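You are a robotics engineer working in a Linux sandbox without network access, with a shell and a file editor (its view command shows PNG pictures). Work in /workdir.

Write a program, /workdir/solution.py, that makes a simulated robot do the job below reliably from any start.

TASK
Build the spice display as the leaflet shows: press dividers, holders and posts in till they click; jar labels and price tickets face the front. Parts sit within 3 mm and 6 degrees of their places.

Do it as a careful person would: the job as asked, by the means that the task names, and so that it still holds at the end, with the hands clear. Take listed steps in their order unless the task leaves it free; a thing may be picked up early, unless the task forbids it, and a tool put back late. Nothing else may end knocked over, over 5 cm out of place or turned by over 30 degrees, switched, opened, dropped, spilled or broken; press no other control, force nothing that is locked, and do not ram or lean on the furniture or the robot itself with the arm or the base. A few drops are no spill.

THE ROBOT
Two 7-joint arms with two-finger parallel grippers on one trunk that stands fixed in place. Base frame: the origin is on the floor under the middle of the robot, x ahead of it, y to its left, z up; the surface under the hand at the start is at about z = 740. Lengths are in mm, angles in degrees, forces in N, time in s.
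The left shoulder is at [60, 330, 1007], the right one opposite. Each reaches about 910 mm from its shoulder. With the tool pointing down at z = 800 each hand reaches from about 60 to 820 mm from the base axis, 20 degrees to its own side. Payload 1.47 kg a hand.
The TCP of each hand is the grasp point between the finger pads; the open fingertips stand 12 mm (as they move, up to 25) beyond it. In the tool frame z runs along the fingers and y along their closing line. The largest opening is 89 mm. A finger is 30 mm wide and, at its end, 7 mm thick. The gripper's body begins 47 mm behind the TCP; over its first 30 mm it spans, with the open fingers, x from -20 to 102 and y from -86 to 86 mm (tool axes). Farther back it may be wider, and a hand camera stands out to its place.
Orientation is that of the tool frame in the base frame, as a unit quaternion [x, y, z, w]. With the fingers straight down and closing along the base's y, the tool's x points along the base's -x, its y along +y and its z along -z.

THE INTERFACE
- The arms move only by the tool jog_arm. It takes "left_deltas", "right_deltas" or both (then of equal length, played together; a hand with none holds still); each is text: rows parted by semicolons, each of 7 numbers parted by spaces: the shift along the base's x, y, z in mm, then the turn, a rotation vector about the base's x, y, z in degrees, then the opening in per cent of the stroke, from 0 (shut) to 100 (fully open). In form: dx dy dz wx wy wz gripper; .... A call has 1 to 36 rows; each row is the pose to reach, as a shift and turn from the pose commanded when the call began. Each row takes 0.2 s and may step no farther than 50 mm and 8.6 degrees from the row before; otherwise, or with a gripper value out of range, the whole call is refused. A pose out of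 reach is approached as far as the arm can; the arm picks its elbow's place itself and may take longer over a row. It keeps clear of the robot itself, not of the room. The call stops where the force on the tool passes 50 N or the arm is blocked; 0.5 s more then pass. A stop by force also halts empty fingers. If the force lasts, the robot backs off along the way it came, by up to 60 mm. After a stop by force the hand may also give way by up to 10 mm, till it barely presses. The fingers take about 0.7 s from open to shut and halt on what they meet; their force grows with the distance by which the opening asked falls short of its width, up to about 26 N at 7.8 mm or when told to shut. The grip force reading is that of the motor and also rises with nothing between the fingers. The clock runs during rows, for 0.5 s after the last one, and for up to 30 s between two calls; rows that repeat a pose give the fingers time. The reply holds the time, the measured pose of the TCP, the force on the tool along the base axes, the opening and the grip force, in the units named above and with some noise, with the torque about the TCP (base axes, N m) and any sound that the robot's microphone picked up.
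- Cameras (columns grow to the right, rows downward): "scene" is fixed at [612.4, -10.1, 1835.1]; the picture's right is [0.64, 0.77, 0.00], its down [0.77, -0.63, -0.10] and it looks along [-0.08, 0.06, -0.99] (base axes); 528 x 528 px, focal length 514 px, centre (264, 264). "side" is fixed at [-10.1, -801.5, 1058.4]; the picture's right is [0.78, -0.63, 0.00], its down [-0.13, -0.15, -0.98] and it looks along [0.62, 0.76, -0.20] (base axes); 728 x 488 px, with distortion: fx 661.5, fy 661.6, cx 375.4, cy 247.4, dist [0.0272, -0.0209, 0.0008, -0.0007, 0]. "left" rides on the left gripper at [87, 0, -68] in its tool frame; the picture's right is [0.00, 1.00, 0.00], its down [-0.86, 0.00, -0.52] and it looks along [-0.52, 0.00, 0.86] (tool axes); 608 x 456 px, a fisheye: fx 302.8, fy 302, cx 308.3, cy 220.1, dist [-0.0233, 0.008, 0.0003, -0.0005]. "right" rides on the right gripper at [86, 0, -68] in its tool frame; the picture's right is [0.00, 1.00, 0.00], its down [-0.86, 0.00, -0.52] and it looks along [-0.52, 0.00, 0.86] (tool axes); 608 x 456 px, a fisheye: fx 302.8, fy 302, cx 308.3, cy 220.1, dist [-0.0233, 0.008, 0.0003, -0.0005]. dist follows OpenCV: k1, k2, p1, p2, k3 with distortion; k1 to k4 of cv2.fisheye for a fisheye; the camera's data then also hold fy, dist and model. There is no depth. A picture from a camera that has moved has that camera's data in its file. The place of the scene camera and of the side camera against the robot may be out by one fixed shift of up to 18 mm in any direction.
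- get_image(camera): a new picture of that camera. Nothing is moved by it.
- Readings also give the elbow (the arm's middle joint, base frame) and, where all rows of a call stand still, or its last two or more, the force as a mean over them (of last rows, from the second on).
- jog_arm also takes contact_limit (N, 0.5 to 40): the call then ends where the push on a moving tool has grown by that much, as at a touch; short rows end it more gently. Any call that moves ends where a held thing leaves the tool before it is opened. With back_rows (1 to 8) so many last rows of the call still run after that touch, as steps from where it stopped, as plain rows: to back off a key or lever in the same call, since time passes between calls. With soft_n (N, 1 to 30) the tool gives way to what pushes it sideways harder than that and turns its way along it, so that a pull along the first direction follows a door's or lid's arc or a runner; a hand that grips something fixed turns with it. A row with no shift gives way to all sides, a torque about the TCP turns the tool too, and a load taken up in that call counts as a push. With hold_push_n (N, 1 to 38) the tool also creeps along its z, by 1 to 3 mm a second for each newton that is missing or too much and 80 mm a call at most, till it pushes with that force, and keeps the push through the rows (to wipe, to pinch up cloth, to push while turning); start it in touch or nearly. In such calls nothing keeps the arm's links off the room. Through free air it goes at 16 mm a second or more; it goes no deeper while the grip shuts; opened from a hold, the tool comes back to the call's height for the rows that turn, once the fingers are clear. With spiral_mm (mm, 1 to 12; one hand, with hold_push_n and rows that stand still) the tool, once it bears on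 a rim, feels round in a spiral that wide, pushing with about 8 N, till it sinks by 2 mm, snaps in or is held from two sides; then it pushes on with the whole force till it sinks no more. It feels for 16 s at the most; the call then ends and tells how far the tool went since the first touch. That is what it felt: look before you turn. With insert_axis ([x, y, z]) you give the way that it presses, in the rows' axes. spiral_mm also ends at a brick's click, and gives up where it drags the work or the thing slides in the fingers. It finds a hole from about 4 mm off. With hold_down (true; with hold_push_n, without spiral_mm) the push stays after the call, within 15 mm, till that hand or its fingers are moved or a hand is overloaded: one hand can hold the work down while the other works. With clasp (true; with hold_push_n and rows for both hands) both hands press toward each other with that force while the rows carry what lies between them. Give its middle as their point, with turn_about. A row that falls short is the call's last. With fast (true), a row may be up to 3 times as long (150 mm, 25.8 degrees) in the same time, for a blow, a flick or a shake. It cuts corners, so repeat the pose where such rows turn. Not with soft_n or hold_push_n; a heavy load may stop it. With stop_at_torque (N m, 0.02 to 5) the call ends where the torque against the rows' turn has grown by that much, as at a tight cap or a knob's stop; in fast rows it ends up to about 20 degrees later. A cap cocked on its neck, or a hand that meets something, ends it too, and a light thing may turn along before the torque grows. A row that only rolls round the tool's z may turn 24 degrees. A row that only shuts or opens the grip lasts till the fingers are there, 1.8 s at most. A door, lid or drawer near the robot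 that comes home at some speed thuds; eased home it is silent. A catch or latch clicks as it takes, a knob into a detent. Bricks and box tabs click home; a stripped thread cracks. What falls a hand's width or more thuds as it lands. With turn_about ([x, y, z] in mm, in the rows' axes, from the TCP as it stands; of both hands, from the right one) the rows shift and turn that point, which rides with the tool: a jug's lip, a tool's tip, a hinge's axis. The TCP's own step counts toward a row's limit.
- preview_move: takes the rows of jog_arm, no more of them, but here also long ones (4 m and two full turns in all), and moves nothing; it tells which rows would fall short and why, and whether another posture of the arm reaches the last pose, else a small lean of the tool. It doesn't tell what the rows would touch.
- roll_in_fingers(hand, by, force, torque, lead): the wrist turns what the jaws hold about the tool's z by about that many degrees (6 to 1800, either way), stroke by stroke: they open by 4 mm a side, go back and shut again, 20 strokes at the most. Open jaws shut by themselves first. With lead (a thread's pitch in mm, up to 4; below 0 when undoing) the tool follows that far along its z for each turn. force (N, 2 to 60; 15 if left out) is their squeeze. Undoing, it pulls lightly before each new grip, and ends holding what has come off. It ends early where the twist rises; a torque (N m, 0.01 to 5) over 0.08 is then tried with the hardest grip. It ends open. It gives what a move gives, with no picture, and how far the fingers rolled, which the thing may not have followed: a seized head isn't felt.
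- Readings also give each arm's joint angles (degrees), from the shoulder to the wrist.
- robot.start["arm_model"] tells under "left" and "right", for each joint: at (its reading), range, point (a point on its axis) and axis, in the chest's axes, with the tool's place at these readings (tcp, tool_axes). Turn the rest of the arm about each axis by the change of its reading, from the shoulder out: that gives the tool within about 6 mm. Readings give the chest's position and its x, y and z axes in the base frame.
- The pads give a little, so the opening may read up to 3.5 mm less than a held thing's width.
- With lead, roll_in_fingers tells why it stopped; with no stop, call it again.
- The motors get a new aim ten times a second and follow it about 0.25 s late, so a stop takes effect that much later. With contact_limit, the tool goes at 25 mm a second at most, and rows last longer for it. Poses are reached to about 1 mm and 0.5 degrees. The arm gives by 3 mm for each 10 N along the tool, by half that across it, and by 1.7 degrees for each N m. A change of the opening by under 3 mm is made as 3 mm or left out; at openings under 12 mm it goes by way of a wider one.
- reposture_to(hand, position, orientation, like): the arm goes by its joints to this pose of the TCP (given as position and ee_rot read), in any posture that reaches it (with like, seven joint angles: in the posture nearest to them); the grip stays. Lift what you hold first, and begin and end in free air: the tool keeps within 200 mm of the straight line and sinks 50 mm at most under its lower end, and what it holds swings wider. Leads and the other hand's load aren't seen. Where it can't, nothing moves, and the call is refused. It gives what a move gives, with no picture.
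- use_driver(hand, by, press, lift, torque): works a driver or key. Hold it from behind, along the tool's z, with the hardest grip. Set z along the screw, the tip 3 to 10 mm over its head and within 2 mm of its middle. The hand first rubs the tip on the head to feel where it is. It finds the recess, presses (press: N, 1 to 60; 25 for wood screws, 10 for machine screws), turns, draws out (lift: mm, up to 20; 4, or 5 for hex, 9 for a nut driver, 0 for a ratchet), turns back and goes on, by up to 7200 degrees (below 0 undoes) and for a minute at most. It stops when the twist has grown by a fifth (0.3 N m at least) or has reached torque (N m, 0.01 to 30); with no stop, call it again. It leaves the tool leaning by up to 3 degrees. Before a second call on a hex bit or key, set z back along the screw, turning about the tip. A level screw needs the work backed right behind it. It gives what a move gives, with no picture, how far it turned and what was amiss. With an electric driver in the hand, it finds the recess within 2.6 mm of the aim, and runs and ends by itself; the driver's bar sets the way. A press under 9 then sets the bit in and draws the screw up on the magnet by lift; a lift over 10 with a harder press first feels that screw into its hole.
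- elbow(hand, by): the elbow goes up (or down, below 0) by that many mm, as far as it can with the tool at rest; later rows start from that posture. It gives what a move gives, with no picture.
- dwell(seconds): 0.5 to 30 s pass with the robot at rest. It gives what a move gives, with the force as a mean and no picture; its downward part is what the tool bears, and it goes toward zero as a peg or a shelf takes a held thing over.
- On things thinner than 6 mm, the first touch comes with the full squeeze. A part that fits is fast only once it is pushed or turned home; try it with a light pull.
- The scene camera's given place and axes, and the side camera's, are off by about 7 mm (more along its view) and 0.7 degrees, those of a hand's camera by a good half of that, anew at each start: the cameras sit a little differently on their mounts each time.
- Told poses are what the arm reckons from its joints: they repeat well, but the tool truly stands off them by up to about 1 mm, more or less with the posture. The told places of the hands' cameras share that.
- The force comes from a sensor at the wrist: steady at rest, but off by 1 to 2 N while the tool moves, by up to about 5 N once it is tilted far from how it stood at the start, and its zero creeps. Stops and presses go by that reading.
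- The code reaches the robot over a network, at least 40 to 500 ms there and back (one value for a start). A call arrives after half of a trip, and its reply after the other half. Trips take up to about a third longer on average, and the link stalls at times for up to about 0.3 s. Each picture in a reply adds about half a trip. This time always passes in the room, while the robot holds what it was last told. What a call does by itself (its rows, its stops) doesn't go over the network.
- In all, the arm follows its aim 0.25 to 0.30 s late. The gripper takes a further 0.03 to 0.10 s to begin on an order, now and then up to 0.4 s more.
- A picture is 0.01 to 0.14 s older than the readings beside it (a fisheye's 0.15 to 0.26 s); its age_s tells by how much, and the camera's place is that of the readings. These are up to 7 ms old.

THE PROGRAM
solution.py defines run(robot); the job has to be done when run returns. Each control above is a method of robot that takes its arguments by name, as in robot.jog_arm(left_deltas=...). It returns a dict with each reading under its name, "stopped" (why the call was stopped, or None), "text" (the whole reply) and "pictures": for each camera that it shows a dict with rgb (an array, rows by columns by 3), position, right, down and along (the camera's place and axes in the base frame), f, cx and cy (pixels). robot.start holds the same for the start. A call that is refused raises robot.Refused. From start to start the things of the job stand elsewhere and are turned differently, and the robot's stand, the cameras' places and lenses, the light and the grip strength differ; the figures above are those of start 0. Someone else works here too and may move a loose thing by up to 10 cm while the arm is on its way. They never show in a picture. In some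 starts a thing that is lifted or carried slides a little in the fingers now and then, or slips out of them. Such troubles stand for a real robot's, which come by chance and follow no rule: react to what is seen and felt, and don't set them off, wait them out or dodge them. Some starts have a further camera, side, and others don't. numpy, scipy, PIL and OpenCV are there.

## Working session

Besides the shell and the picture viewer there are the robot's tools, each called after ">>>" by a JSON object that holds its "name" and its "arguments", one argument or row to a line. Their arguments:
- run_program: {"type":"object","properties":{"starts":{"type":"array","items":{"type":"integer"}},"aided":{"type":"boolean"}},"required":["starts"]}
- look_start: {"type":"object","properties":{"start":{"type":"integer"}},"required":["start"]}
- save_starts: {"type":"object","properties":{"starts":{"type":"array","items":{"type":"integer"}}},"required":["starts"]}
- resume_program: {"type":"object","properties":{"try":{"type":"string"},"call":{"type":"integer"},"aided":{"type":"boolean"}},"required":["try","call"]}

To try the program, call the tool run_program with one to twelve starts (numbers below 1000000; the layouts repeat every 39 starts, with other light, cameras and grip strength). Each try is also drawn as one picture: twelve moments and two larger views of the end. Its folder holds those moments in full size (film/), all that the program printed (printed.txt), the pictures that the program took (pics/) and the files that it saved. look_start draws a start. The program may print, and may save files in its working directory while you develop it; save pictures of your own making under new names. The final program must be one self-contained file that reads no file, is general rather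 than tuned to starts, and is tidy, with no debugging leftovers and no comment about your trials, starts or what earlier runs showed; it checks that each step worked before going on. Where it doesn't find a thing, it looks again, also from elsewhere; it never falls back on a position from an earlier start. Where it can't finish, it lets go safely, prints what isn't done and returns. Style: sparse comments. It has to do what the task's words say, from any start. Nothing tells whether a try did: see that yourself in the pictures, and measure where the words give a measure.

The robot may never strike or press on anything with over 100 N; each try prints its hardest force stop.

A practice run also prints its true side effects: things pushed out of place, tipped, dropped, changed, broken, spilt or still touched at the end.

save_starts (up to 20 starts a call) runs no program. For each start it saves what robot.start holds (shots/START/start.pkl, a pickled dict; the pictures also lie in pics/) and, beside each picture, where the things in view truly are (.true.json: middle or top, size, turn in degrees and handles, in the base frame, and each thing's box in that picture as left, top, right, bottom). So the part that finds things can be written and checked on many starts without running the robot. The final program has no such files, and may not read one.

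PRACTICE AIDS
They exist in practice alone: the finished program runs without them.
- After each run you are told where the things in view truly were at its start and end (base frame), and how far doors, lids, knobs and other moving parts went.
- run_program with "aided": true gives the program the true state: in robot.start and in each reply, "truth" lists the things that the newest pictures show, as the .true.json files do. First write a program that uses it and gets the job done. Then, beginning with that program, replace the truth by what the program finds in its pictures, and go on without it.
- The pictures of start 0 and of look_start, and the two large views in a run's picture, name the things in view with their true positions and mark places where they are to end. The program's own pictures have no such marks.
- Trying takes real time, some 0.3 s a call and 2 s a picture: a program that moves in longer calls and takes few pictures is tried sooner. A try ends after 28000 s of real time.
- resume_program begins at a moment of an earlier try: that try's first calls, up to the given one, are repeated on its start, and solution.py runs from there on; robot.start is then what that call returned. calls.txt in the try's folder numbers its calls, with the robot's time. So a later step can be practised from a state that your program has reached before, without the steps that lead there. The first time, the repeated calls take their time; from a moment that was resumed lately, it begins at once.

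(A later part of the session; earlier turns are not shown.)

```bash
cd /workdir; cat src/c_arms.py
```

```text
# ---------------------------------------------------------------- arms

CAMERA = np.array([86.4, 0, -68])
STROKE = 88.8
LINK_RADII, AMPLE, ARMS_APART = (65, 62, 50, 44), 8, 28
LINK_SHAPES = [Shape([rod(r, -.6 * r, length)], 40) for r, length in zip(LINK_RADII, (330, 380, 150, 20))]
COLUMN = Shape([rod(75, -270, 75)], 40)


class Slipped(Trouble):
    """The part that an arm held has left the fingers."""

    def __init__(self, arm):
        super().__init__(f'the {arm.held} slipped out of the fingers')
        self.arm = arm


def eased(length, top):
    """Fractions of a way, one a row, with steps that grow to top and shrink again."""
    n = 1
    while (steps := np.minimum(np.minimum(np.arange(1, n + 1), np.arange(n, 0, -1)) / 3, 1)).sum() * top < length:
        n += 1
    return np.cumsum(steps) / steps.sum()


def same(a, b):
    return norm((a - b)[:3, 3]) < .3 and norm(rotvec(a @ inv(b))) < .2


def glide(a, b, laps=0, step=40.0):
    """Poses along the line from a to b; laps adds whole turns about the vertical."""
    relative = b[:3, :3] @ a[:3, :3].T
    twist = yaw_of(relative)
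    swing = rotvec(relative @ turn(Z, -twist))
    twist += 360 * laps
    shift = b[:3, 3] - a[:3, 3]
    rows = max(norm(shift) / step, np.hypot(twist, norm(swing)) / 7.8)
    return [pose(a[:3, 3] + t * shift, turn(swing, t) @ turn(Z, t * twist) @ a[:3, :3]) for t in eased(rows, 1)]


class Arm:
    def __init__(self, rig, side):
        self.rig, self.side = rig, side
        start = rig.robot.start
        model = start['arm_model'][side]
        chest = pose(start['chest position'], np.array(start['chest axes']).T)
        self.zero, self.limits = np.radians(model['at']), np.radians(model['range'])
        self.pivots, self.axes = moved(chest, model['point']), unit(np.array(model['axis']) @ chest[:3, :3].T)
        self.tool = chest @ pose(model['tcp'], Rotation.from_matrix(np.array(model['tool_axes']).T).as_matrix())
        self.cross = np.array([np.cross(np.eye(3), a) for a in self.axes])
        self.square = self.cross @ self.cross
        self.shoulder = self.pivots[1]
        self.outward = np.sign(self.shoulder[1])
        self.home = pose(self.shoulder + (440, 70 * self.outward, 10), tool_axes(180))
        self.column = Thing('column', pose(self.shoulder), shape=COLUMN)
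        self.opening, self.barred = 100.0, []
        self.aim = self.held = self.grip = self.width = self.mount = None
        self.white, self.sag = np.full(3, 170.0), np.zeros(3)

    def read(self, reply):
        value = lambda name: np.array(reply[f'{self.side}_{name}'], float)
        self.pose = pose(value('position'), Rotation.from_quat(value('ee_rot')).as_matrix())
        self.q, self.gap = np.radians(value('joint angles')), float(value('finger_gap'))
        self.force = value('contact_force')
        if self.aim is None:
            self.aim = self.pose
        if self.held:
            self.held.pose = self.pose @ self.grip

    @property
    def other(self):
        return next(arm for arm in self.rig.arms if arm is not self)

    # Kinematics

    def forward(self, q):
        d = (q - self.zero)[:, None, None]
        steps = np.eye(3) + np.sin(d) * self.cross + (1 - np.cos(d)) * self.square
        R, t, pivots, axes = np.eye(3), np.zeros(3), np.empty((7, 3)), np.empty((7, 3))
        for i in range(7):
            pivots[i], axes[i] = R @ self.pivots[i] + t, R @ self.axes[i]
            R = R @ steps[i]
            t = pivots[i] - R @ self.pivots[i]
        return pose(t, R) @ self.tool, pivots, axes

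    def solve(self, goal, q, upright=False):
        """Joint angles for the pose by least motion from q, as the controller finds them, or None."""
        for _ in range(25 if upright else 8):
            T, pivots, axes = self.forward(q)
            M = goal[:3, :3] @ T[:3, :3].T
            error = np.r_[(goal[:3, 3] - T[:3, 3]) / 300, (M - M.T)[[2, 0, 1], [1, 2, 0]] / 2]
            if norm(error) < 1.5e-3:
                return q
            J = np.r_[np.cross(axes, T[:3, 3] - pivots).T / 300, axes.T]
            J[:, 2] *= .3 if upright else 1
            step = J.T @ np.linalg.solve(J @ J.T + 1e-4 * np.eye(6), error)
            step[2] *= .3 if upright else 1
            q = q + step * min(1, .45 / abs(step).max())
        return None

    def slack(self, q):
        """Degrees to spare from the joints' limits, the stretched elbow and the straight wrist."""
        inside = np.minimum(q - self.limits[:, 0], self.limits[:, 1] - q).min()
        return min(np.degrees(inside), 2 * (np.degrees(q[3]) - 38), np.degrees(q[5]))

    def posture(self, goal):
        """An elbow-up posture that reaches the pose with ease; None if there is none or the arm has lately failed to get there."""
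        for T in self.barred:
            if norm((T - goal)[:2, 3]) < 35 and angle(T[:3, 2], goal[:3, 2]) < 8 and angle(T[:3, 0], goal[:3, 0]) < 40:
                return None
        wrist = goal[:3, 3] - 247 * goal[:3, 2] - self.shoulder
        if norm(wrist) > 725 or norm(wrist[:2]) < 170:
            return None
        q = np.radians([0, 20, 0, 95, 0, 65, 0])
        q[0] = np.arctan2(wrist[1], wrist[0]) * self.axes[0, 2]
        T, _, axes = self.forward(q)
        q[6] = np.radians(yaw_of(T[:3, :3].T @ goal[:3, :3])) * np.sign(axes[6] @ T[:3, 2])
        q = self.solve(goal, q, upright=True)
        if q is not None:
            q[6] = np.radians(wrap(np.degrees(q[6])))
        return q if q is not None and self.slack(q) > 14 else None

    def joints(self, q):
        T, pivots, _ = self.forward(q)
        return np.r_[pivots[[1, 3, 4, 6]], [T[:3, 3] - 160 * T[:3, 2]]]

    def bodies(self, camera=True):
        """The hand and the links as things."""
        joints = self.joints(self.q)
        things = [Thing('hand', self.pose, shape=gripper(round(self.gap), camera))]
        for a, b, shape in zip(joints, joints[1:], LINK_SHAPES):
            R = Rotation.align_vectors([b - a], [Z])[0].as_matrix()
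            things.append(Thing('link', pose(a, R), shape=shape))
        return things

    # Clearance

    def link_room(self, q, obstacles):
        """How far the links keep from the obstacles, up to ample."""
        joints = self.joints(q)
        lines = [np.linspace(a, b, int(norm(b - a) // 40) + 2) for a, b in zip(joints, joints[1:])]
        links = [t for t in obstacles if t.shape in LINK_SHAPES[:3]]
        return min([self.rig.room(line, obstacles, r + AMPLE) - r for line, r in zip(lines, LINK_RADII)]
                   + [t.distance(line, r + ARMS_APART + AMPLE) - r - ARMS_APART for line, r in zip(lines[:3], LINK_RADII) for t in links])

    def room(self, T, obstacles, within):
        """How far the hand and its load keep from the obstacles at that pose."""
        points = gripper(round(self.gap), True).points
        if self.held:
            points = np.r_[points, moved(self.grip, self.held.shape.points)]
        return self.rig.room(moved(T, points), obstacles + [self.column, self.other.column], within)

    def obstacles(self):
        return [t for t in self.rig.things if t.pose is not None and t is not self.held] + self.other.bodies()

    def route(self, goal, margin=14):
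        """The poses of the lowest way up, across and down to the goal that the arm can follow, or None."""
        obstacles, start = self.obstacles(), self.aim
        margins = (min(self.room(start, obstacles, 5), 5) - 1, margin, min(self.room(goal, obstacles, 5), 5) - 1)
        level = lambda T, z: shifted(T, max(z - T[2, 3], 0) * Z)
        lowest = min(start[2, 3], goal[2, 3])
        if not self.held and norm((goal - start)[:2, 3]) > 60:
            lowest = max(lowest, self.rig.table + 135)
        for draw, rise, laps in itertools.product((0, 70, 160), (0, 15, 30, 50, 75, 105, 140, 190, 250), (0, 1, -1)):
            z = lowest + rise
            a, b = level(start, z), level(goal, z)
            if abs(yaw_of(b[:3, :3] @ a[:3, :3].T) + 360 * laps) > 350:
                continue
            across = glide(a, b, laps, 25 if draw else 40)
            for t, T in zip(np.linspace(0, 1, len(across) + 1)[1:], across):
                T[:2, 3] += draw * np.sin(np.pi * t) * unit((self.shoulder - T[:3, 3])[:2])
            legs = [glide(start, a, step=20), across, glide(b, goal, step=20)]
            if self.passable(legs, margins, obstacles):
                return [T for leg, first in zip(legs, (start, a, b)) if not same(first, leg[-1]) for T in leg + leg[-1:]]
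        return None

    def passable(self, legs, margins, obstacles):
        if any(self.room(leg[-1], obstacles, max(margins)) < max(margins) for leg in legs[:-1]):
            return False
        q, postures, least = self.q, [], min(5, self.slack(self.q) - .5)
        for T in itertools.chain(*legs):
            q = self.solve(T, q)
            if q is None or self.slack(q) < least:
                return False
            postures.append(q)
        before = self.pose
        for leg, margin in zip(legs, margins):
            for T in leg:
                if any(self.room(U, obstacles, margin + 1) < margin for U in (T, shifted(T, (before - T)[:3, 3] / 2))):
                    return False
                before = T
        least = self.link_room(self.q, obstacles) - 2
        return all(self.link_room(q, obstacles) >= least for q in postures[::-2])

    # Motion

    def jog(self, poses, **options):
        """Plays the poses; tells whether a touch ended it."""
        rows = [np.r_[T[:3, 3] - self.aim[:3, 3], rotvec(T[:3, :3] @ self.aim[:3, :3].T), self.opening] for T in poses]
        text = ';'.join(' '.join(f'{v:.3f}' for v in row) for row in rows)
        stopped = self.rig.call('jog_arm', **{f'{self.side}_deltas': text}, **options)['stopped']
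        # The arm comes to rest up to a millimetre off its aim, so the aim is only eased toward the reading.
        off, turned = (self.pose - poses[-1])[:3, 3], rotvec(self.pose @ inv(poses[-1]))
        self.aim = self.pose
        if not stopped and norm(off) < 1.8 and norm(turned) < 1.2:
            self.aim = pose(poses[-1][:3, 3] + off / 4, turn(turned, .25) @ poses[-1][:3, :3])
        elif not stopped and 'contact_limit' in options and norm(self.force) > 7:
            self.aim = poses[-1]
            return self.jog([self.pose] * 2) or True
        if self.held and ('left the tool' in (stopped or '') or self.gap < self.width - 5):
            raise Slipped(self)
        if stopped and not options:
            raise Trouble(stopped)
        return bool(stopped)

    def follow(self, poses):
        while poses:
            n = next((i for i, T in enumerate(poses[:36]) if norm(rotvec(T @ inv(self.aim))) > 170), 36)
            part, poses = poses[:n], poses[n:]
            self.jog(part)
            if norm(part[-1][:3, 3] - self.pose[:3, 3]) > 15:
                raise Trouble(f'the {self.side} arm fell short')

    def line(self, goal, step=20.0):
        if not same(self.aim, goal):
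            self.follow(glide(self.aim, goal, step=step) + [goal])

    def feel(self, way, force, speed):
        """Moves by that vector, at most speed mm a row, till the push has grown by force."""
        n = int(np.clip(np.ceil(norm(way) / speed), 1, 35))
        return self.jog([shifted(self.aim, way * i / n) for i in [*range(1, n + 1), n]], contact_limit=force)

    def set_gap(self, gap, rows=1):
        self.opening = float(np.clip(100 * gap / STROKE, 0, 100))
        self.jog([self.aim] * rows)

    def straighten(self):
        """Brings the elbow back over the arm's line; the tool may sway, so this needs free air."""
        like = self.posture(self.pose)
        if like is not None and abs(like - self.q).max() > np.radians(20):
            self.rig.call('reposture_to', hand=self.side, position=self.pose[:3, 3].tolist(), like=np.degrees(like).tolist(),
                          orientation=Rotation.from_matrix(self.pose[:3, :3]).as_quat().tolist())
            self.aim = self.pose

    def tidy(self):
        if self.held or abs(self.q[2]) < np.radians(45):
            return
        like = self.posture(self.pose)
        if like is None or abs(like - self.q).max() > np.radians(80) or self.room(self.pose, self.obstacles(), 60) < 60:
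            self.park()
        else:
            self.straighten()

    def travel(self, goal):
        if not self.other.held and norm((goal - self.other.pose)[:2, 3]) < 125:
            self.other.park()
        self.tidy()
        way = self.route(goal)
        for arm in (self.other, self):
            if way is None and not arm.parked() and (arm is self or not arm.held):
                arm.park()
                way = self.route(goal)
        try:
            if (way := way if way is not None else self.route(goal, 8)) is None:
                raise Trouble(f'the {self.side} arm has no free way')
            self.follow(way)
        except Trouble as trouble:
            self.barred += [goal] * (not isinstance(trouble, Slipped))
            raise

    def parked(self):
        return norm(self.pose[:3, 3] - self.home[:3, 3]) < 20

    def go_home(self):
        for goal in (self.home, pose(self.home[:3, 3], self.pose[:3, :3])):
            if (way := self.route(goal)) is not None:
                self.follow(way)
                self.straighten()
                return True
        return False

    def back_off(self):
        """Moves a little in whichever direction gains most room; tells whether any was free."""
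        obstacles = self.obstacles()
        margin = min(self.room(self.aim, obstacles, 5), 5) - 1
        goals = [shifted(self.aim, 70 * unit(d)) for d in itertools.product((0, -1, 1), (self.outward, 0), (1, 0, -1)) if any(d)]
        free = [T for T in goals if self.passable([glide(self.aim, T, step=15)], [margin], obstacles)]
        if free:
            self.line(max(free, key=lambda T: self.room(T, obstacles, 50) - norm((T - self.home)[:3, 3]) / 3))
        return bool(free)

    def park(self):
        for _ in range(4):
            if self.go_home():
                return
            if (self.other.held or self.other.parked() or not self.other.go_home()) and not self.back_off():
                break
        raise Trouble(f'the {self.side} arm has no free way home')

    # Camera

    def look(self):
        view = View(self.rig.picture(self.side))
        view.anchor = pose(self.pose[:3, 3], view.pose[:3, :3])
        if self.mount is None:
            self.mount = inv(view.anchor) @ view.pose
        view.pose, view.white = view.anchor @ self.mount, self.white
        view.blockers = self.bodies(camera=False) + self.other.bodies()
        note('look', self, view)  #dev
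        return view

    def viewpoint(self, target, azimuth, elevation, distance, lean):
        """The tool pose that puts the camera on that side of the target, the fingers leaning toward it."""
        eye = target + distance * (np.cos(np.radians(elevation)) * heading(azimuth) + np.sin(np.radians(elevation)) * Z)
        R = tool_axes(azimuth + 180, lean)
        return pose(eye - R @ CAMERA, R)

    def watch(self, target, azimuths, elevation=55, distance=230, stray=60, fresh=False, part=None, points=None):
        """Looks at the target from as near to one of the azimuths as is free and shows those points of the part."""
        @functools.cache
        def misplaced(*eye):
            d = eye - target
            off = min(abs(wrap(np.degrees(np.arctan2(d[1], d[0])) - a)) for a in azimuths) * (elevation < 85)
            hidden = 1 - unhidden(np.array(eye), moved(part.pose, points), solid).mean() if part else 0
            return off / 15 + 9 * (off > stray + 1) + abs(90 - angle(d, Z) - elevation) / 8 + abs(norm(d) - distance) / 40 + 9 * hidden

        def misfit(T):
            eye = moved(T, CAMERA)
            return misplaced(*eye.round()) + (angle(target - eye, T[:3, :3] @ (-.42, 0, .91)) / 20) ** 2

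        self.tidy()
        obstacles, tries = self.obstacles(), 0
        solid = [t for t in obstacles if t.kind != 'zone' and t is not part]
        obstacles += [Thing(t.kind, shifted(t.pose, h * Z), shape=t.shape) for t in self.other.bodies() for h in (-20, 45)]
        options = [] if fresh else [(misfit(self.pose) - 1.2, self.pose)]
        for centre, da, de, dd, aim in itertools.product(azimuths, range(-stray, stray + 1, 15), (0, -10, 12, 25),
                                                         (0, 45, 100), (10, 25, 40)):
            lean = 90 - (elevation + de) - aim
            if elevation + de <= 90 and -30 <= lean <= 50:
                T = self.viewpoint(target, centre + da, elevation + de, distance + dd, lean)
                options.append((misfit(T) + abs(da) / 60 + abs(lean) / 40 + norm(rotvec(T @ inv(self.pose))) / 150, T))
        for cost, T in sorted(options, key=lambda option: option[0]):
            if cost > 15 or tries == 12:
                break
            q = self.q if T is self.pose else self.posture(T)
            if q is None or self.room(T, obstacles, 16) < (8 if T is self.pose else 16) or self.link_room(q, obstacles) < AMPLE:
                continue
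            if T is self.pose:
                return self.look()
            if (way := self.route(T)) is not None:
                with contextlib.suppress(Trouble):
                    self.follow(way)
                    return self.look()
            tries += 1
            if tries == 3 and not self.parked() and self.go_home():
                return self.watch(target, azimuths, elevation, distance, stray, True, part, points)
        return None


class Rig:
    """The robot and what is known of the things round it."""

    def __init__(self, robot):
        self.robot, self.things, self.table, self.clicks = robot, [], 740.0, 0
        self.arms = [Arm(self, side) for side in ('left', 'right')]
        for arm in self.arms:
            arm.read(robot.start)

    def call(self, control, **arguments):
        try:
            reply = getattr(self.robot, control)(**arguments)
        except self.robot.Refused as refusal:
            raise Trouble(f'{control} was refused: {refusal}')
        for arm in self.arms:
            arm.read(reply)
        self.clicks += sum('snap' in line or 'click' in line for line in reply['text'].split('\n') if 'heard' in line)
        note('call', self, control, arguments, reply)  #dev
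        return reply

    def picture(self, camera):
        return self.robot.get_image(camera=camera)['pictures'][camera]

    def room(self, points, obstacles, within):
        lo, hi = points.min(0), points.max(0)
        least = min(within, lo[2] - self.table)
        for thing in obstacles:
            centre = thing.centre
            if norm(centre - np.clip(centre, lo, hi)) < thing.shape.radius + within:
                least = min(least, thing.distance(points, within))
        return least
```

```bash
cd /workdir; cat src/d_plan.py src/e_look.py
```

```text
# ---------------------------------------------------------------- grasps

# For each part: the closing line, the width along it, and points for the pads,
# each with how far the fingertips go past it and a cost.
PINCHES = {
    'divider': [(Y, 5, [((0, 0, 30), 10, 0), ((0, 0, 30), 4, 2), ((32, 0, 26), 10, 2), ((-32, 0, 26), 10, 2)]),
                (Z, 40, [((0, 0, 20), 3, 4)])],
    'post': [(heading(a), 13, [((0, 0, 98), 12, 0), ((0, 0, 60), 4.5, 2)]) for a in range(0, 180, 30)],
    'holder': [(X, 9, [((0, 0, 13), 8, 0), ((0, 0, 16), 5, .4)]),
               (Y, 52, [((0, 0, z), 4, 3 + abs(z - 10) / 6) for z in (10, 17, 3, 24, -4)])],
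    'ticket': [(X, 2, [((0, 0, 31), 6, 0), ((0, 0, 33), 3, .5)] + [((0, y, z), 4, 4) for y in (-17, 17) for z in (5, 20)])],
    'jar': [(heading(a), 46, [((0, 0, 76), 9, 0), ((0, 0, 79), 4.5, 1), ((0, 0, 36), 10, 3)]) for a in range(0, 180, 15)]
           + [(heading(a), 46, [(s * heading(a + 90) + 76 * Z, 9, .5) for s in (8, -8)]) for a in (45, 135)],
    'sign': [(X, 12, [((0, y, 42), 12, abs(y) / 30) for y in (0, 45, -45)]),
             (Z, 55, [((0, y, 27.5), 6, 3 + abs(y) / 45) for y in (0, 45, -45)])],
}
TURNS = {'divider': (0, 180), 'holder': (0, 180), 'sign': (0, 180), 'post': range(0, 360, 30)}
HOVER = 30


def apart(a, b, within=12.0):
    return min(a.distance(moved(b.pose, b.shape.points), within), b.distance(moved(a.pose, a.shape.points), within))


def hand_at(T, gap):
    return Thing('hand', T, shape=gripper(round(gap)))


def backed(T, distance):
    return shifted(T, -distance * T[:3, 2])


class Grasp:
    """A way to hold a part: the pose of the tool in the part's frame."""

    def __init__(self, kind, tcp, width, cost=0.0):
        self.kind, self.tcp, self.width, self.cost = kind, tcp, width, cost

    def possible(self):
        return apart(hand_at(self.tcp, self.width + 2), Thing(self.kind, np.eye(4))) > .3


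@functools.cache
def grasps(kind):
    found = []
    for axis, width, points in PINCHES[kind]:
        for (point, past, cost), degrees, s in itertools.product(points, range(0, 360, 15), (1, -1)):
            approach = turn(axis, degrees) @ (X if axis[2] else -Z)
            R = np.c_[np.cross(s * axis, approach), s * axis, approach]
            found.append(Grasp(kind, pose(point + approach * (past - fingertip(width)), R), width, cost))
    return found


class Stance:
    """An arm holding a part, by a grasp, where the part rests or is to rest."""

    def __init__(self, arm, grasp, where, placing):
        self.arm, self.grasp, self.where, self.placing = arm, grasp, where, placing
        self.tcp = where @ grasp.tcp
        self.tilt = angle(self.tcp[:3, 2], -Z)
        self.way = unit(Z - self.tcp[:3, 1] * self.tcp[2, 1])
        facing = np.arctan2(-self.tcp[0, 1], self.tcp[1, 1]) - np.arctan2(*(self.tcp[:3, 3] - arm.shoulder)[1::-1])
        self.twist = wrap(np.degrees(facing) - 180)
        stretch = max(norm(self.tcp[:3, 3] - 247 * self.tcp[:3, 2] - arm.shoulder) - 660, 0)
        self.cost = (grasp.cost / 2 + (self.tilt / (22 if placing else 32)) ** 2 + (self.twist / 170) ** 4 + (stretch / 55) ** 2
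                     + (not placing) * max(-arm.outward * self.tcp[1, 3], 0) / 100)
        self.gap = self.extra = None

    def hover(self):
        """The tool's pose with the fingertips above the part's top."""
        top = moved(self.where, SHAPES[self.grasp.kind].corners)[:, 2].max()
        return shifted(self.tcp, self.way * (top + HOVER - moved(self.tcp, gripper(round(self.gap)).corners)[:, 2].min()))

    def judge(self, obstacles):
        """Picks the opening to come or leave with, and returns the further cost of tight room; inf if it can't be done."""
        if self.extra is None:
            self.extra = self.tightness(obstacles)
        return self.extra

    def tightness(self, obstacles):
        arm, width = self.arm, self.grasp.width
        if norm(self.tcp[:3, 3] - 247 * self.tcp[:3, 2] - arm.shoulder) > 725 or not self.grasp.possible:
            return np.inf
        near = [t for t in obstacles if norm(t.centre - self.tcp[:3, 3]) < t.shape.radius + 260]
        if (least := self.spare(self.tcp, width + 1, near)) < 0:
            return np.inf
        for h in (0, 90):
            if (q := arm.posture(shifted(self.tcp, h * self.way))) is None or arm.link_room(q, obstacles) < AMPLE:
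                return np.inf
        for cost, more in enumerate((16, 11, 7, 4) if self.placing else (26, 18, 12, 8, 5)):
            self.gap = min(max(width + more, 13), 88)
            if min(self.spare(shifted(self.tcp, h * self.way), self.gap, near) for h in (0, 12, 30, 55, 85)) >= min(more / 8, 2):
                return (.15 if self.placing else .35) * cost + .1 * max(5 - least, 0)
        return np.inf

    def spare(self, T, gap, obstacles):
        """Room beyond the least that the fingers need, and that the rest of the hand needs."""
        hand = hand_at(T, gap)
        points, fingers = moved(T, hand.shape.points), hand.shape.points[:, 2] > fingertip(gap) - 43
        floors = [t for t in obstacles if t.kind in FLOORS]
        if self.arm.rig.room(points[fingers], floors, 2) < 1.2:
            return -1.0
        spare = self.arm.rig.room(points[~fingers], obstacles, 11) - 5
        for thing in obstacles:
            if thing not in floors and norm(thing.centre - T[:3, 3]) < thing.shape.radius + 90 and spare >= 0:
                spare = min(spare, apart(hand, thing) - 1)
        return spare


def cheapest(options, obstacles, count=1):
    """Of (cost, stances) options, those few that cost least once their stances are judged."""
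    best = []
    for cost, stances in sorted(options, key=lambda option: option[0]):
        if len(best) >= count and cost >= best[count - 1][0]:
            break
        for stance in sorted(stances, key=lambda s: s.extra is None):
            if (cost := cost + stance.judge(obstacles)) == np.inf:
                break
        else:
            best = sorted(best + [(cost, stances)], key=lambda option: option[0])
    return best[:count]


def meeting(give, take, obstacles):
    """A pose in free air at which the part can pass from one grasp to the other, with its cost; None if there is none."""
    a, b = give.grasp.tcp, take.grasp.tcp
    if not 25 < angle(a[:3, 2], b[:3, 2]) < 125:
        return None
    room = min(apart(hand_at(backed(U, d), one.grasp.width + 16), hand_at(V, two.grasp.width), 15)
               for U, V, one, two in ((b, a, take, give), (a, b, give, take)) for d in (0, 20, 45))
    if room < 4:
        return None
    down, across = unit(a[:3, 2] + b[:3, 2]), unit(a[:3, 2] - b[:3, 2])
    middle = (give.arm.shoulder + take.arm.shoulder) / 2
    level = Rotation.align_vectors([-Z, unit(take.arm.shoulder - give.arm.shoulder)], [down, across])[0].as_matrix()
    choices = itertools.product((0, 25, -25, 50, -50), (0, 20, -20), (380, 460, 320), (-110, -60, -10))
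    for spin, lean, x, z in sorted(choices, key=lambda c: abs(c[0]) / 25 + abs(c[1]) / 20 + abs(c[2] - 380) / 60 + (c[3] + 110) / 70)[:45]:
        R = turn(Z, spin) @ turn(X, lean) @ level
        M = pose(middle + (x, 0, z) - R @ (a + b)[:3, 3] / 2, R)
        poses = [(s.arm, backed(M @ s.grasp.tcp, d)) for s in (give, take) for d in (0, 55)]
        if all(arm.rig.room(moved(T, gripper(60).points), obstacles, 25) >= 25 and arm.posture(T) is not None for arm, T in poses):
            return M, (15 - room) / 8 + (abs(spin) + abs(lean)) / 60
    return None


class Plan:
    """How a part gets to its goal: taken up by one stance, set down by another, between hands at meet if they differ."""

    def __init__(self, cost, pick, place, meet=None):
        self.cost, self.pick, self.place, self.meet = cost, pick, place, meet


def plan(arms, part, goals, obstacles, holding=None):
    """The best plan to bring the part to one of the goals, or None. holding: the stance of an arm that has it already."""
    goals = [goal @ flat(0, 0, 0, yaw) for goal in goals for yaw in TURNS.get(part.kind, (0,))]
    places_by = lambda arm, grasp: [s for goal in goals if goal[2, :3] @ grasp.tcp[:3, 2] < -.62 for s in [Stance(arm, grasp, goal, True)]]
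    if holding:
        picks = [holding]
    elif any(apart(Thing(part.kind, shifted(part.pose, h * Z)), t) < 0 for h in (10, 25, 45) for t in obstacles if t.kind in PINCHES):
        return None
    else:
        picks = [Stance(arm, grasp, part.pose, False) for grasp in grasps(part.kind) for arm in arms
                 if part.pose[2, :3] @ grasp.tcp[:3, 2] < -.48 and abs(part.pose[2, :3] @ grasp.tcp[:3, 1]) < .5]
    direct = cheapest([(pick.cost + place.cost + abs(pick.twist - place.twist) / 200, (pick, place))
                       for pick in picks for place in places_by(pick.arm, pick.grasp)], obstacles)
    plans = [Plan(cost, *stances) for cost, stances in direct]
    for arm in arms:
        if plans and min(p.cost for p in plans) < 6:
            break
        gives = cheapest([(s.cost, (s,)) for s in picks if s.arm is arm], obstacles, 24)
        takes = gives and cheapest([(s.cost, (s,)) for grasp in grasps(part.kind) for s in places_by(arm.other, grasp)], obstacles, 24)
        for cost, give, take in sorted(((a + b + 4, give, take) for a, (give,) in gives for b, (take,) in takes), key=lambda o: o[0]):
            if plans and cost >= min(p.cost for p in plans) - .5:
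                break
            if met := meeting(give, take, obstacles):
                plans.append(Plan(cost + met[1], give, take, met[0]))
    return min(plans, key=lambda p: p.cost, default=None)


# ---------------------------------------------------------------- keeping track of things

ZONE = Shape([box((-200, 170), 480, (-18, 140)), Prism([(0, 120), (0, 400), (330, 400), (330, 250)], -400, 400, axis=1)], 50)
MAT_SLOTS = {'divider': MAT_DIVIDERS, 'post': MAT_POSTS, 'holder': MAT_HOLDERS, 'ticket': MAT_TICKETS}
SURE = {'post': .7, 'ticket': .9, 'jar': .88}


class Scene(Rig):
    """Finds the things on the table and keeps their poses up to date."""

    def __init__(self, robot):
        super().__init__(robot)
        self.base = self.lanes = None
        self.mats = {}
        self.parts = [Thing('jar', colour=c) for c in COLOURS for _ in JAR_ROWS] + [Thing('sign')]
        self.parts += [Thing(kind) for kind in PRESSED for _ in MAT_SLOTS[kind]] + [Thing('ticket', colour=c) for c in COLOURS]
        self.things += self.parts

    def known(self, but=None):
        return [t for t in self.things if t.pose is not None and t is not but and t.kind != 'zone']

    def nearest_arms(self, point):
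        return sorted((arm for arm in self.arms if not arm.held), key=lambda arm: norm(arm.shoulder - point))

    def overview(self):
        view = View(self.picture('scene'))
        view.blockers = [body for arm in self.arms for body in arm.bodies()]
        note('look', self, view)  #dev
        return view

    def find_base(self):
        """A view that shows the base's holes, and the base's rough pose."""
        for arm in self.arms:
            arm.park()
        looks = [self.overview] + [functools.partial(arm.watch, np.array([x, y * arm.outward, self.table]), [180], 70, 400)
                                   for x, y in ((550, 0), (700, 100), (450, 250)) for arm in self.arms]
        for look in looks:
            if view := look():
                count, T = match_holes(view, self.table + TABLE_TO_BASE)
                if count > 8:
                    return view, T
        raise Trouble('the base was not found')

    def survey(self):
        first, T = self.find_base()
        self.base, zone = Thing('base', T), Thing('zone', pose(T[:3, 3]), shape=ZONE)
        self.things += [self.base, zone]
        first.white = plate_colour([first], T)
        rough = sorted(find_mats([first], self.base, self.table), key=lambda M: -M[1, 3])
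        if len(rough) < 2:
            rough = [T @ flat(-20, y, TABLE_TO_MAT - TABLE_TO_BASE) for y in (300, -300)]
        plate, sides = [], []
        for arm, M in zip(self.arms, rough):
            own = np.degrees(np.arctan2(*(arm.shoulder - T[:3, 3])[1::-1]))
            plate.append([view for aim, azimuth, elevation, distance in (
                ((0, 0, 0), own, 45, 290), ((-30, 40, 0), own - 80, 70, 250), ((0, -50, 0), own, 88, 230),
                ((-30, -40, 0), own + 80, 70, 250), ((-20, 50, 0), 180, 55, 250))
                if (view := arm.watch(moved(T, aim), [azimuth], elevation, distance, stray=30, fresh=True))])
            sides.append([view for aim, azimuth, elevation, distance in (
                ((30, 0, 0), -90 * arm.outward, 65, 270), ((0, 0, 0), 180, 45, 300), ((0, 0, 0), 180, 75, 330),
                ((40, 60 * arm.outward, 0), 90 * arm.outward, 65, 270))
                if (view := arm.watch(moved(M, aim), [azimuth], elevation, distance, fresh=True))])
            arm.park()
        self.base.pose, mounts, counts = calibrate(plate, T)
        if min(counts) < 3:
            raise Trouble('the hand cameras did not see the base well enough')
        self.table = self.base.pose[2, 3] - TABLE_TO_BASE
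        for arm, mount, near, far in zip(self.arms, mounts, plate, sides):
            arm.mount, arm.white = mount, plate_colour(near, self.base.pose)
            for view in near + far:
                view.pose, view.white = view.anchor @ mount, arm.white
        first.pose = shifted(first.pose, (self.base.pose - T)[:3, 3])
        self.lay_out(first, sum(plate, []), sides)
        self.things.remove(zone)

    def lay_out(self, first, plate, sides):
        """Finds the mats, the leaflet and the parts in the survey's views."""
        mats = find_mats([first] + sum(sides, []), self.base, self.table)
        if len(mats) < 2:
            raise Trouble('the two mats were not found')
        views = {id(M): max(sides, key=lambda side: -norm(side[0].eye - M[:3, 3])) for M in mats}
        warmth = lambda M: sum(level_map(seen := views[id(M)], [likeness(v, c) for v in seen], M[:3, 3] + 84 * Z, 130, 5)[0].sum()
                               for c in ('red', 'yellow'))
        for kind, M in zip(('parts mat', 'jar mat'), sorted(mats, key=warmth)):
            mat = self.mats[kind] = Thing(kind, M)
            mat.views = views[id(M)]
            mat.pose = fit(mat, mat.views, self.known(), (6, 6, 0, 0, 0, 2))[0]
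            self.things.append(mat)
        leaflet, met = find_leaflet([first] + plate[::2], self.known(), self.base, self.table)
        self.things.append(leaflet)
        self.lanes = lane_colours(leaflet, plate, self.known(leaflet))
        for azimuth, arm in itertools.product((0, 25), self.arms):
            if not self.lanes and (view := arm.watch(moved(leaflet.pose, (20, -105, 40)), [yaw_of(leaflet.pose) + 180 + azimuth], 40, 280)):
                leaflet.pose = find_leaflet([first, view], self.known(leaflet), self.base, self.table)[0].pose
                self.lanes = lane_colours(leaflet, [view], self.known(leaflet))
        if not self.lanes:
            raise Trouble("the leaflet's plan could not be read")
        for part in self.parts:
            mat = self.mats['jar mat' if part.colour else 'parts mat']
            part.last, others = mat.pose[:3, 3], self.known()
            for slot in MAT_SLOTS.get(part.kind, ()):
                if all(norm(t.pose[:3, 3] - moved(mat.pose, slot)) > 10 for t in others if t in self.parts):
                    seen = Sighting(Blotch(part, mat.views, others), others, mat.pose @ pose(slot), (1, 1, .3, .3, .3, 1))
                    if seen.worth > (SURE['ticket'] if part.colour else .5):
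                        part.pose, part.views = seen.pose, list(mat.views)
                        break
            if part.pose is None:
                self.spot(part, mat.views, part.last, 320)
        for part in self.parts:
            if part.pose is None:
                self.hunt(part)
        note('layout', *[f'\n{t} {ps(t.pose)}' for t in self.things])  #dev

    def spot(self, part, views, centre, reach):
        found = search(part, views, self.known(part), self.table, centre, reach)
        if found and found.worth > SURE.get(part.kind, .85):
            part.pose, part.views = found.pose, list(views)
            self.read_print(part)
            note('found', part, part.pose, found.worth)  #dev
            return True
        return False

    def hunt(self, part):
        """Looks for a lost part from several sides, near where it last was and then farther off."""
        part.pose, views = None, []
        places = [part.last] + [t.pose[:3, 3] + (0, y, 0) for t in (*self.mats.values(), self.base) for y in (110, -110)]
        for centre in sorted(places, key=lambda place: norm(place - part.last)):
            centre = np.r_[centre[:2], self.table + 20]
            for azimuth, elevation in ((180, 80), (90, 55), (-90, 55), (180, 45)):
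                for arm in self.nearest_arms(centre):
                    if view := arm.watch(centre, [azimuth], elevation, 280, fresh=True):
                        views = views[-2:] + [view]
                        break
                if len(views) > 1 and self.spot(part, views, centre, 220):
                    return self.review(views, part)
        raise Trouble(f'the {part} was not found')

    def read_print(self, part):
        """Turns the part's pose to match its label or print, and tells whether that is beyond doubt."""
        others = self.known(part)
        if part.kind == 'jar':
            part.pose, margin = facing_label(part, part.pose, part.views, others)
        elif part.kind in ('ticket', 'sign'):
            part.pose, margin = upright_print(part, part.pose, part.views, others)
        else:
            return True
        note('print', part, part.pose, margin, [view.id for view in part.views])  #dev
        return margin > CLEAR

    def study(self, part):
        """Takes further looks till the part's label or print is beyond doubt."""
        for i in range(4):
            if self.read_print(part):
                return
            lying = abs(part.pose[2, 2]) < .7
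            normal = heading(180 + (LABEL * (-1) ** i if part.kind == 'jar' else 180 * (i % 2)))
            points = normal * (part.shape.hi[0] + 3) + np.linspace(.3, .6, 4)[:, None] * part.shape.hi * Z
            azimuth = np.degrees(np.arctan2(*(part.pose[:3, :3] @ normal)[1::-1]))
            for arm in self.nearest_arms(part.centre)[:1]:
                view = (arm.watch(part.centre, [azimuth], 75, 200, 90, True) if lying
                        else arm.watch(part.centre, [azimuth], 42, 200, 45, True, part, points))
                if view and not self.confirm(part, view):
                    self.hunt(part)

    def confirm(self, part, view):
        """Corrects a resting part's pose by a new view, or finds where it has been moved; tells whether it was found."""
        others, part.last, spread = self.known(part), part.centre, (2, 2, .3, .3, .3, 2.5)
        seen = Sighting(Blotch(part, [view], others), others, part.pose, spread)
        if seen.worth > SURE.get(part.kind, .85) - .15 and norm(moved(seen.pose, part.shape.centre) - part.last) < 4:
            part.views = part.views + [view]
            part.pose = Sighting(Blotch(part, part.views[-3:], others), others, seen.pose, spread).pose
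            return True
        return self.spot(part, [view], part.last, 130)

    def review(self, views, but=None):
        """Looks again for the loose parts that these views do not show where they were."""
        for part in self.parts:
            if part.pose is None or part is but or part.placed or any(part is arm.held for arm in self.arms):
                continue
            near = [view for view in views if norm(view.eye - part.centre) < 330 and view.inside(view.project(part.centre), 25)]
            if near and part.kind != 'post' and Blotch(part, near, self.known(part)).share(part.pose) < -.1:
                note('gone', part, part.pose)  #dev
                part.last, before = part.centre, (part.pose, part.views)
                if self.spot(part, near, part.last, 130) and norm(part.centre - part.last) < 7:
                    part.pose, part.views = before

    def anchor(self, views):
        """Follows the base, which lies loose, then shifts each camera till the base falls where its picture shows it."""
        base, others = self.base, self.known(self.base)
        riders = [t for t in self.parts if t.placed and t.kind in ('divider', 'post')]
        for spread in ((1, 1, 0, 0, 0, .5), (4, 4, 0, 0, 0, 2.5), (12, 12, 0, 0, 0, 6)):
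            T, met, length = fit(base, views, others, spread, riders=riders)
            if met > .5 and length > 100:
                for part in self.parts:
                    if part.placed:
                        part.pose = T @ inv(base.pose) @ part.pose
                base.pose = T
                break
        note('base', base.pose, met, length)  #dev
        for view in views:
            T, met, length = fit(base, [view], others, (.6, .6, .6, 0, 0, 0), riders=riders)
            if met > .45 and length > 100:
                view.sag = (base.pose - T)[:3, 3]
                view.pose = shifted(view.pose, view.sag)
        return views
```

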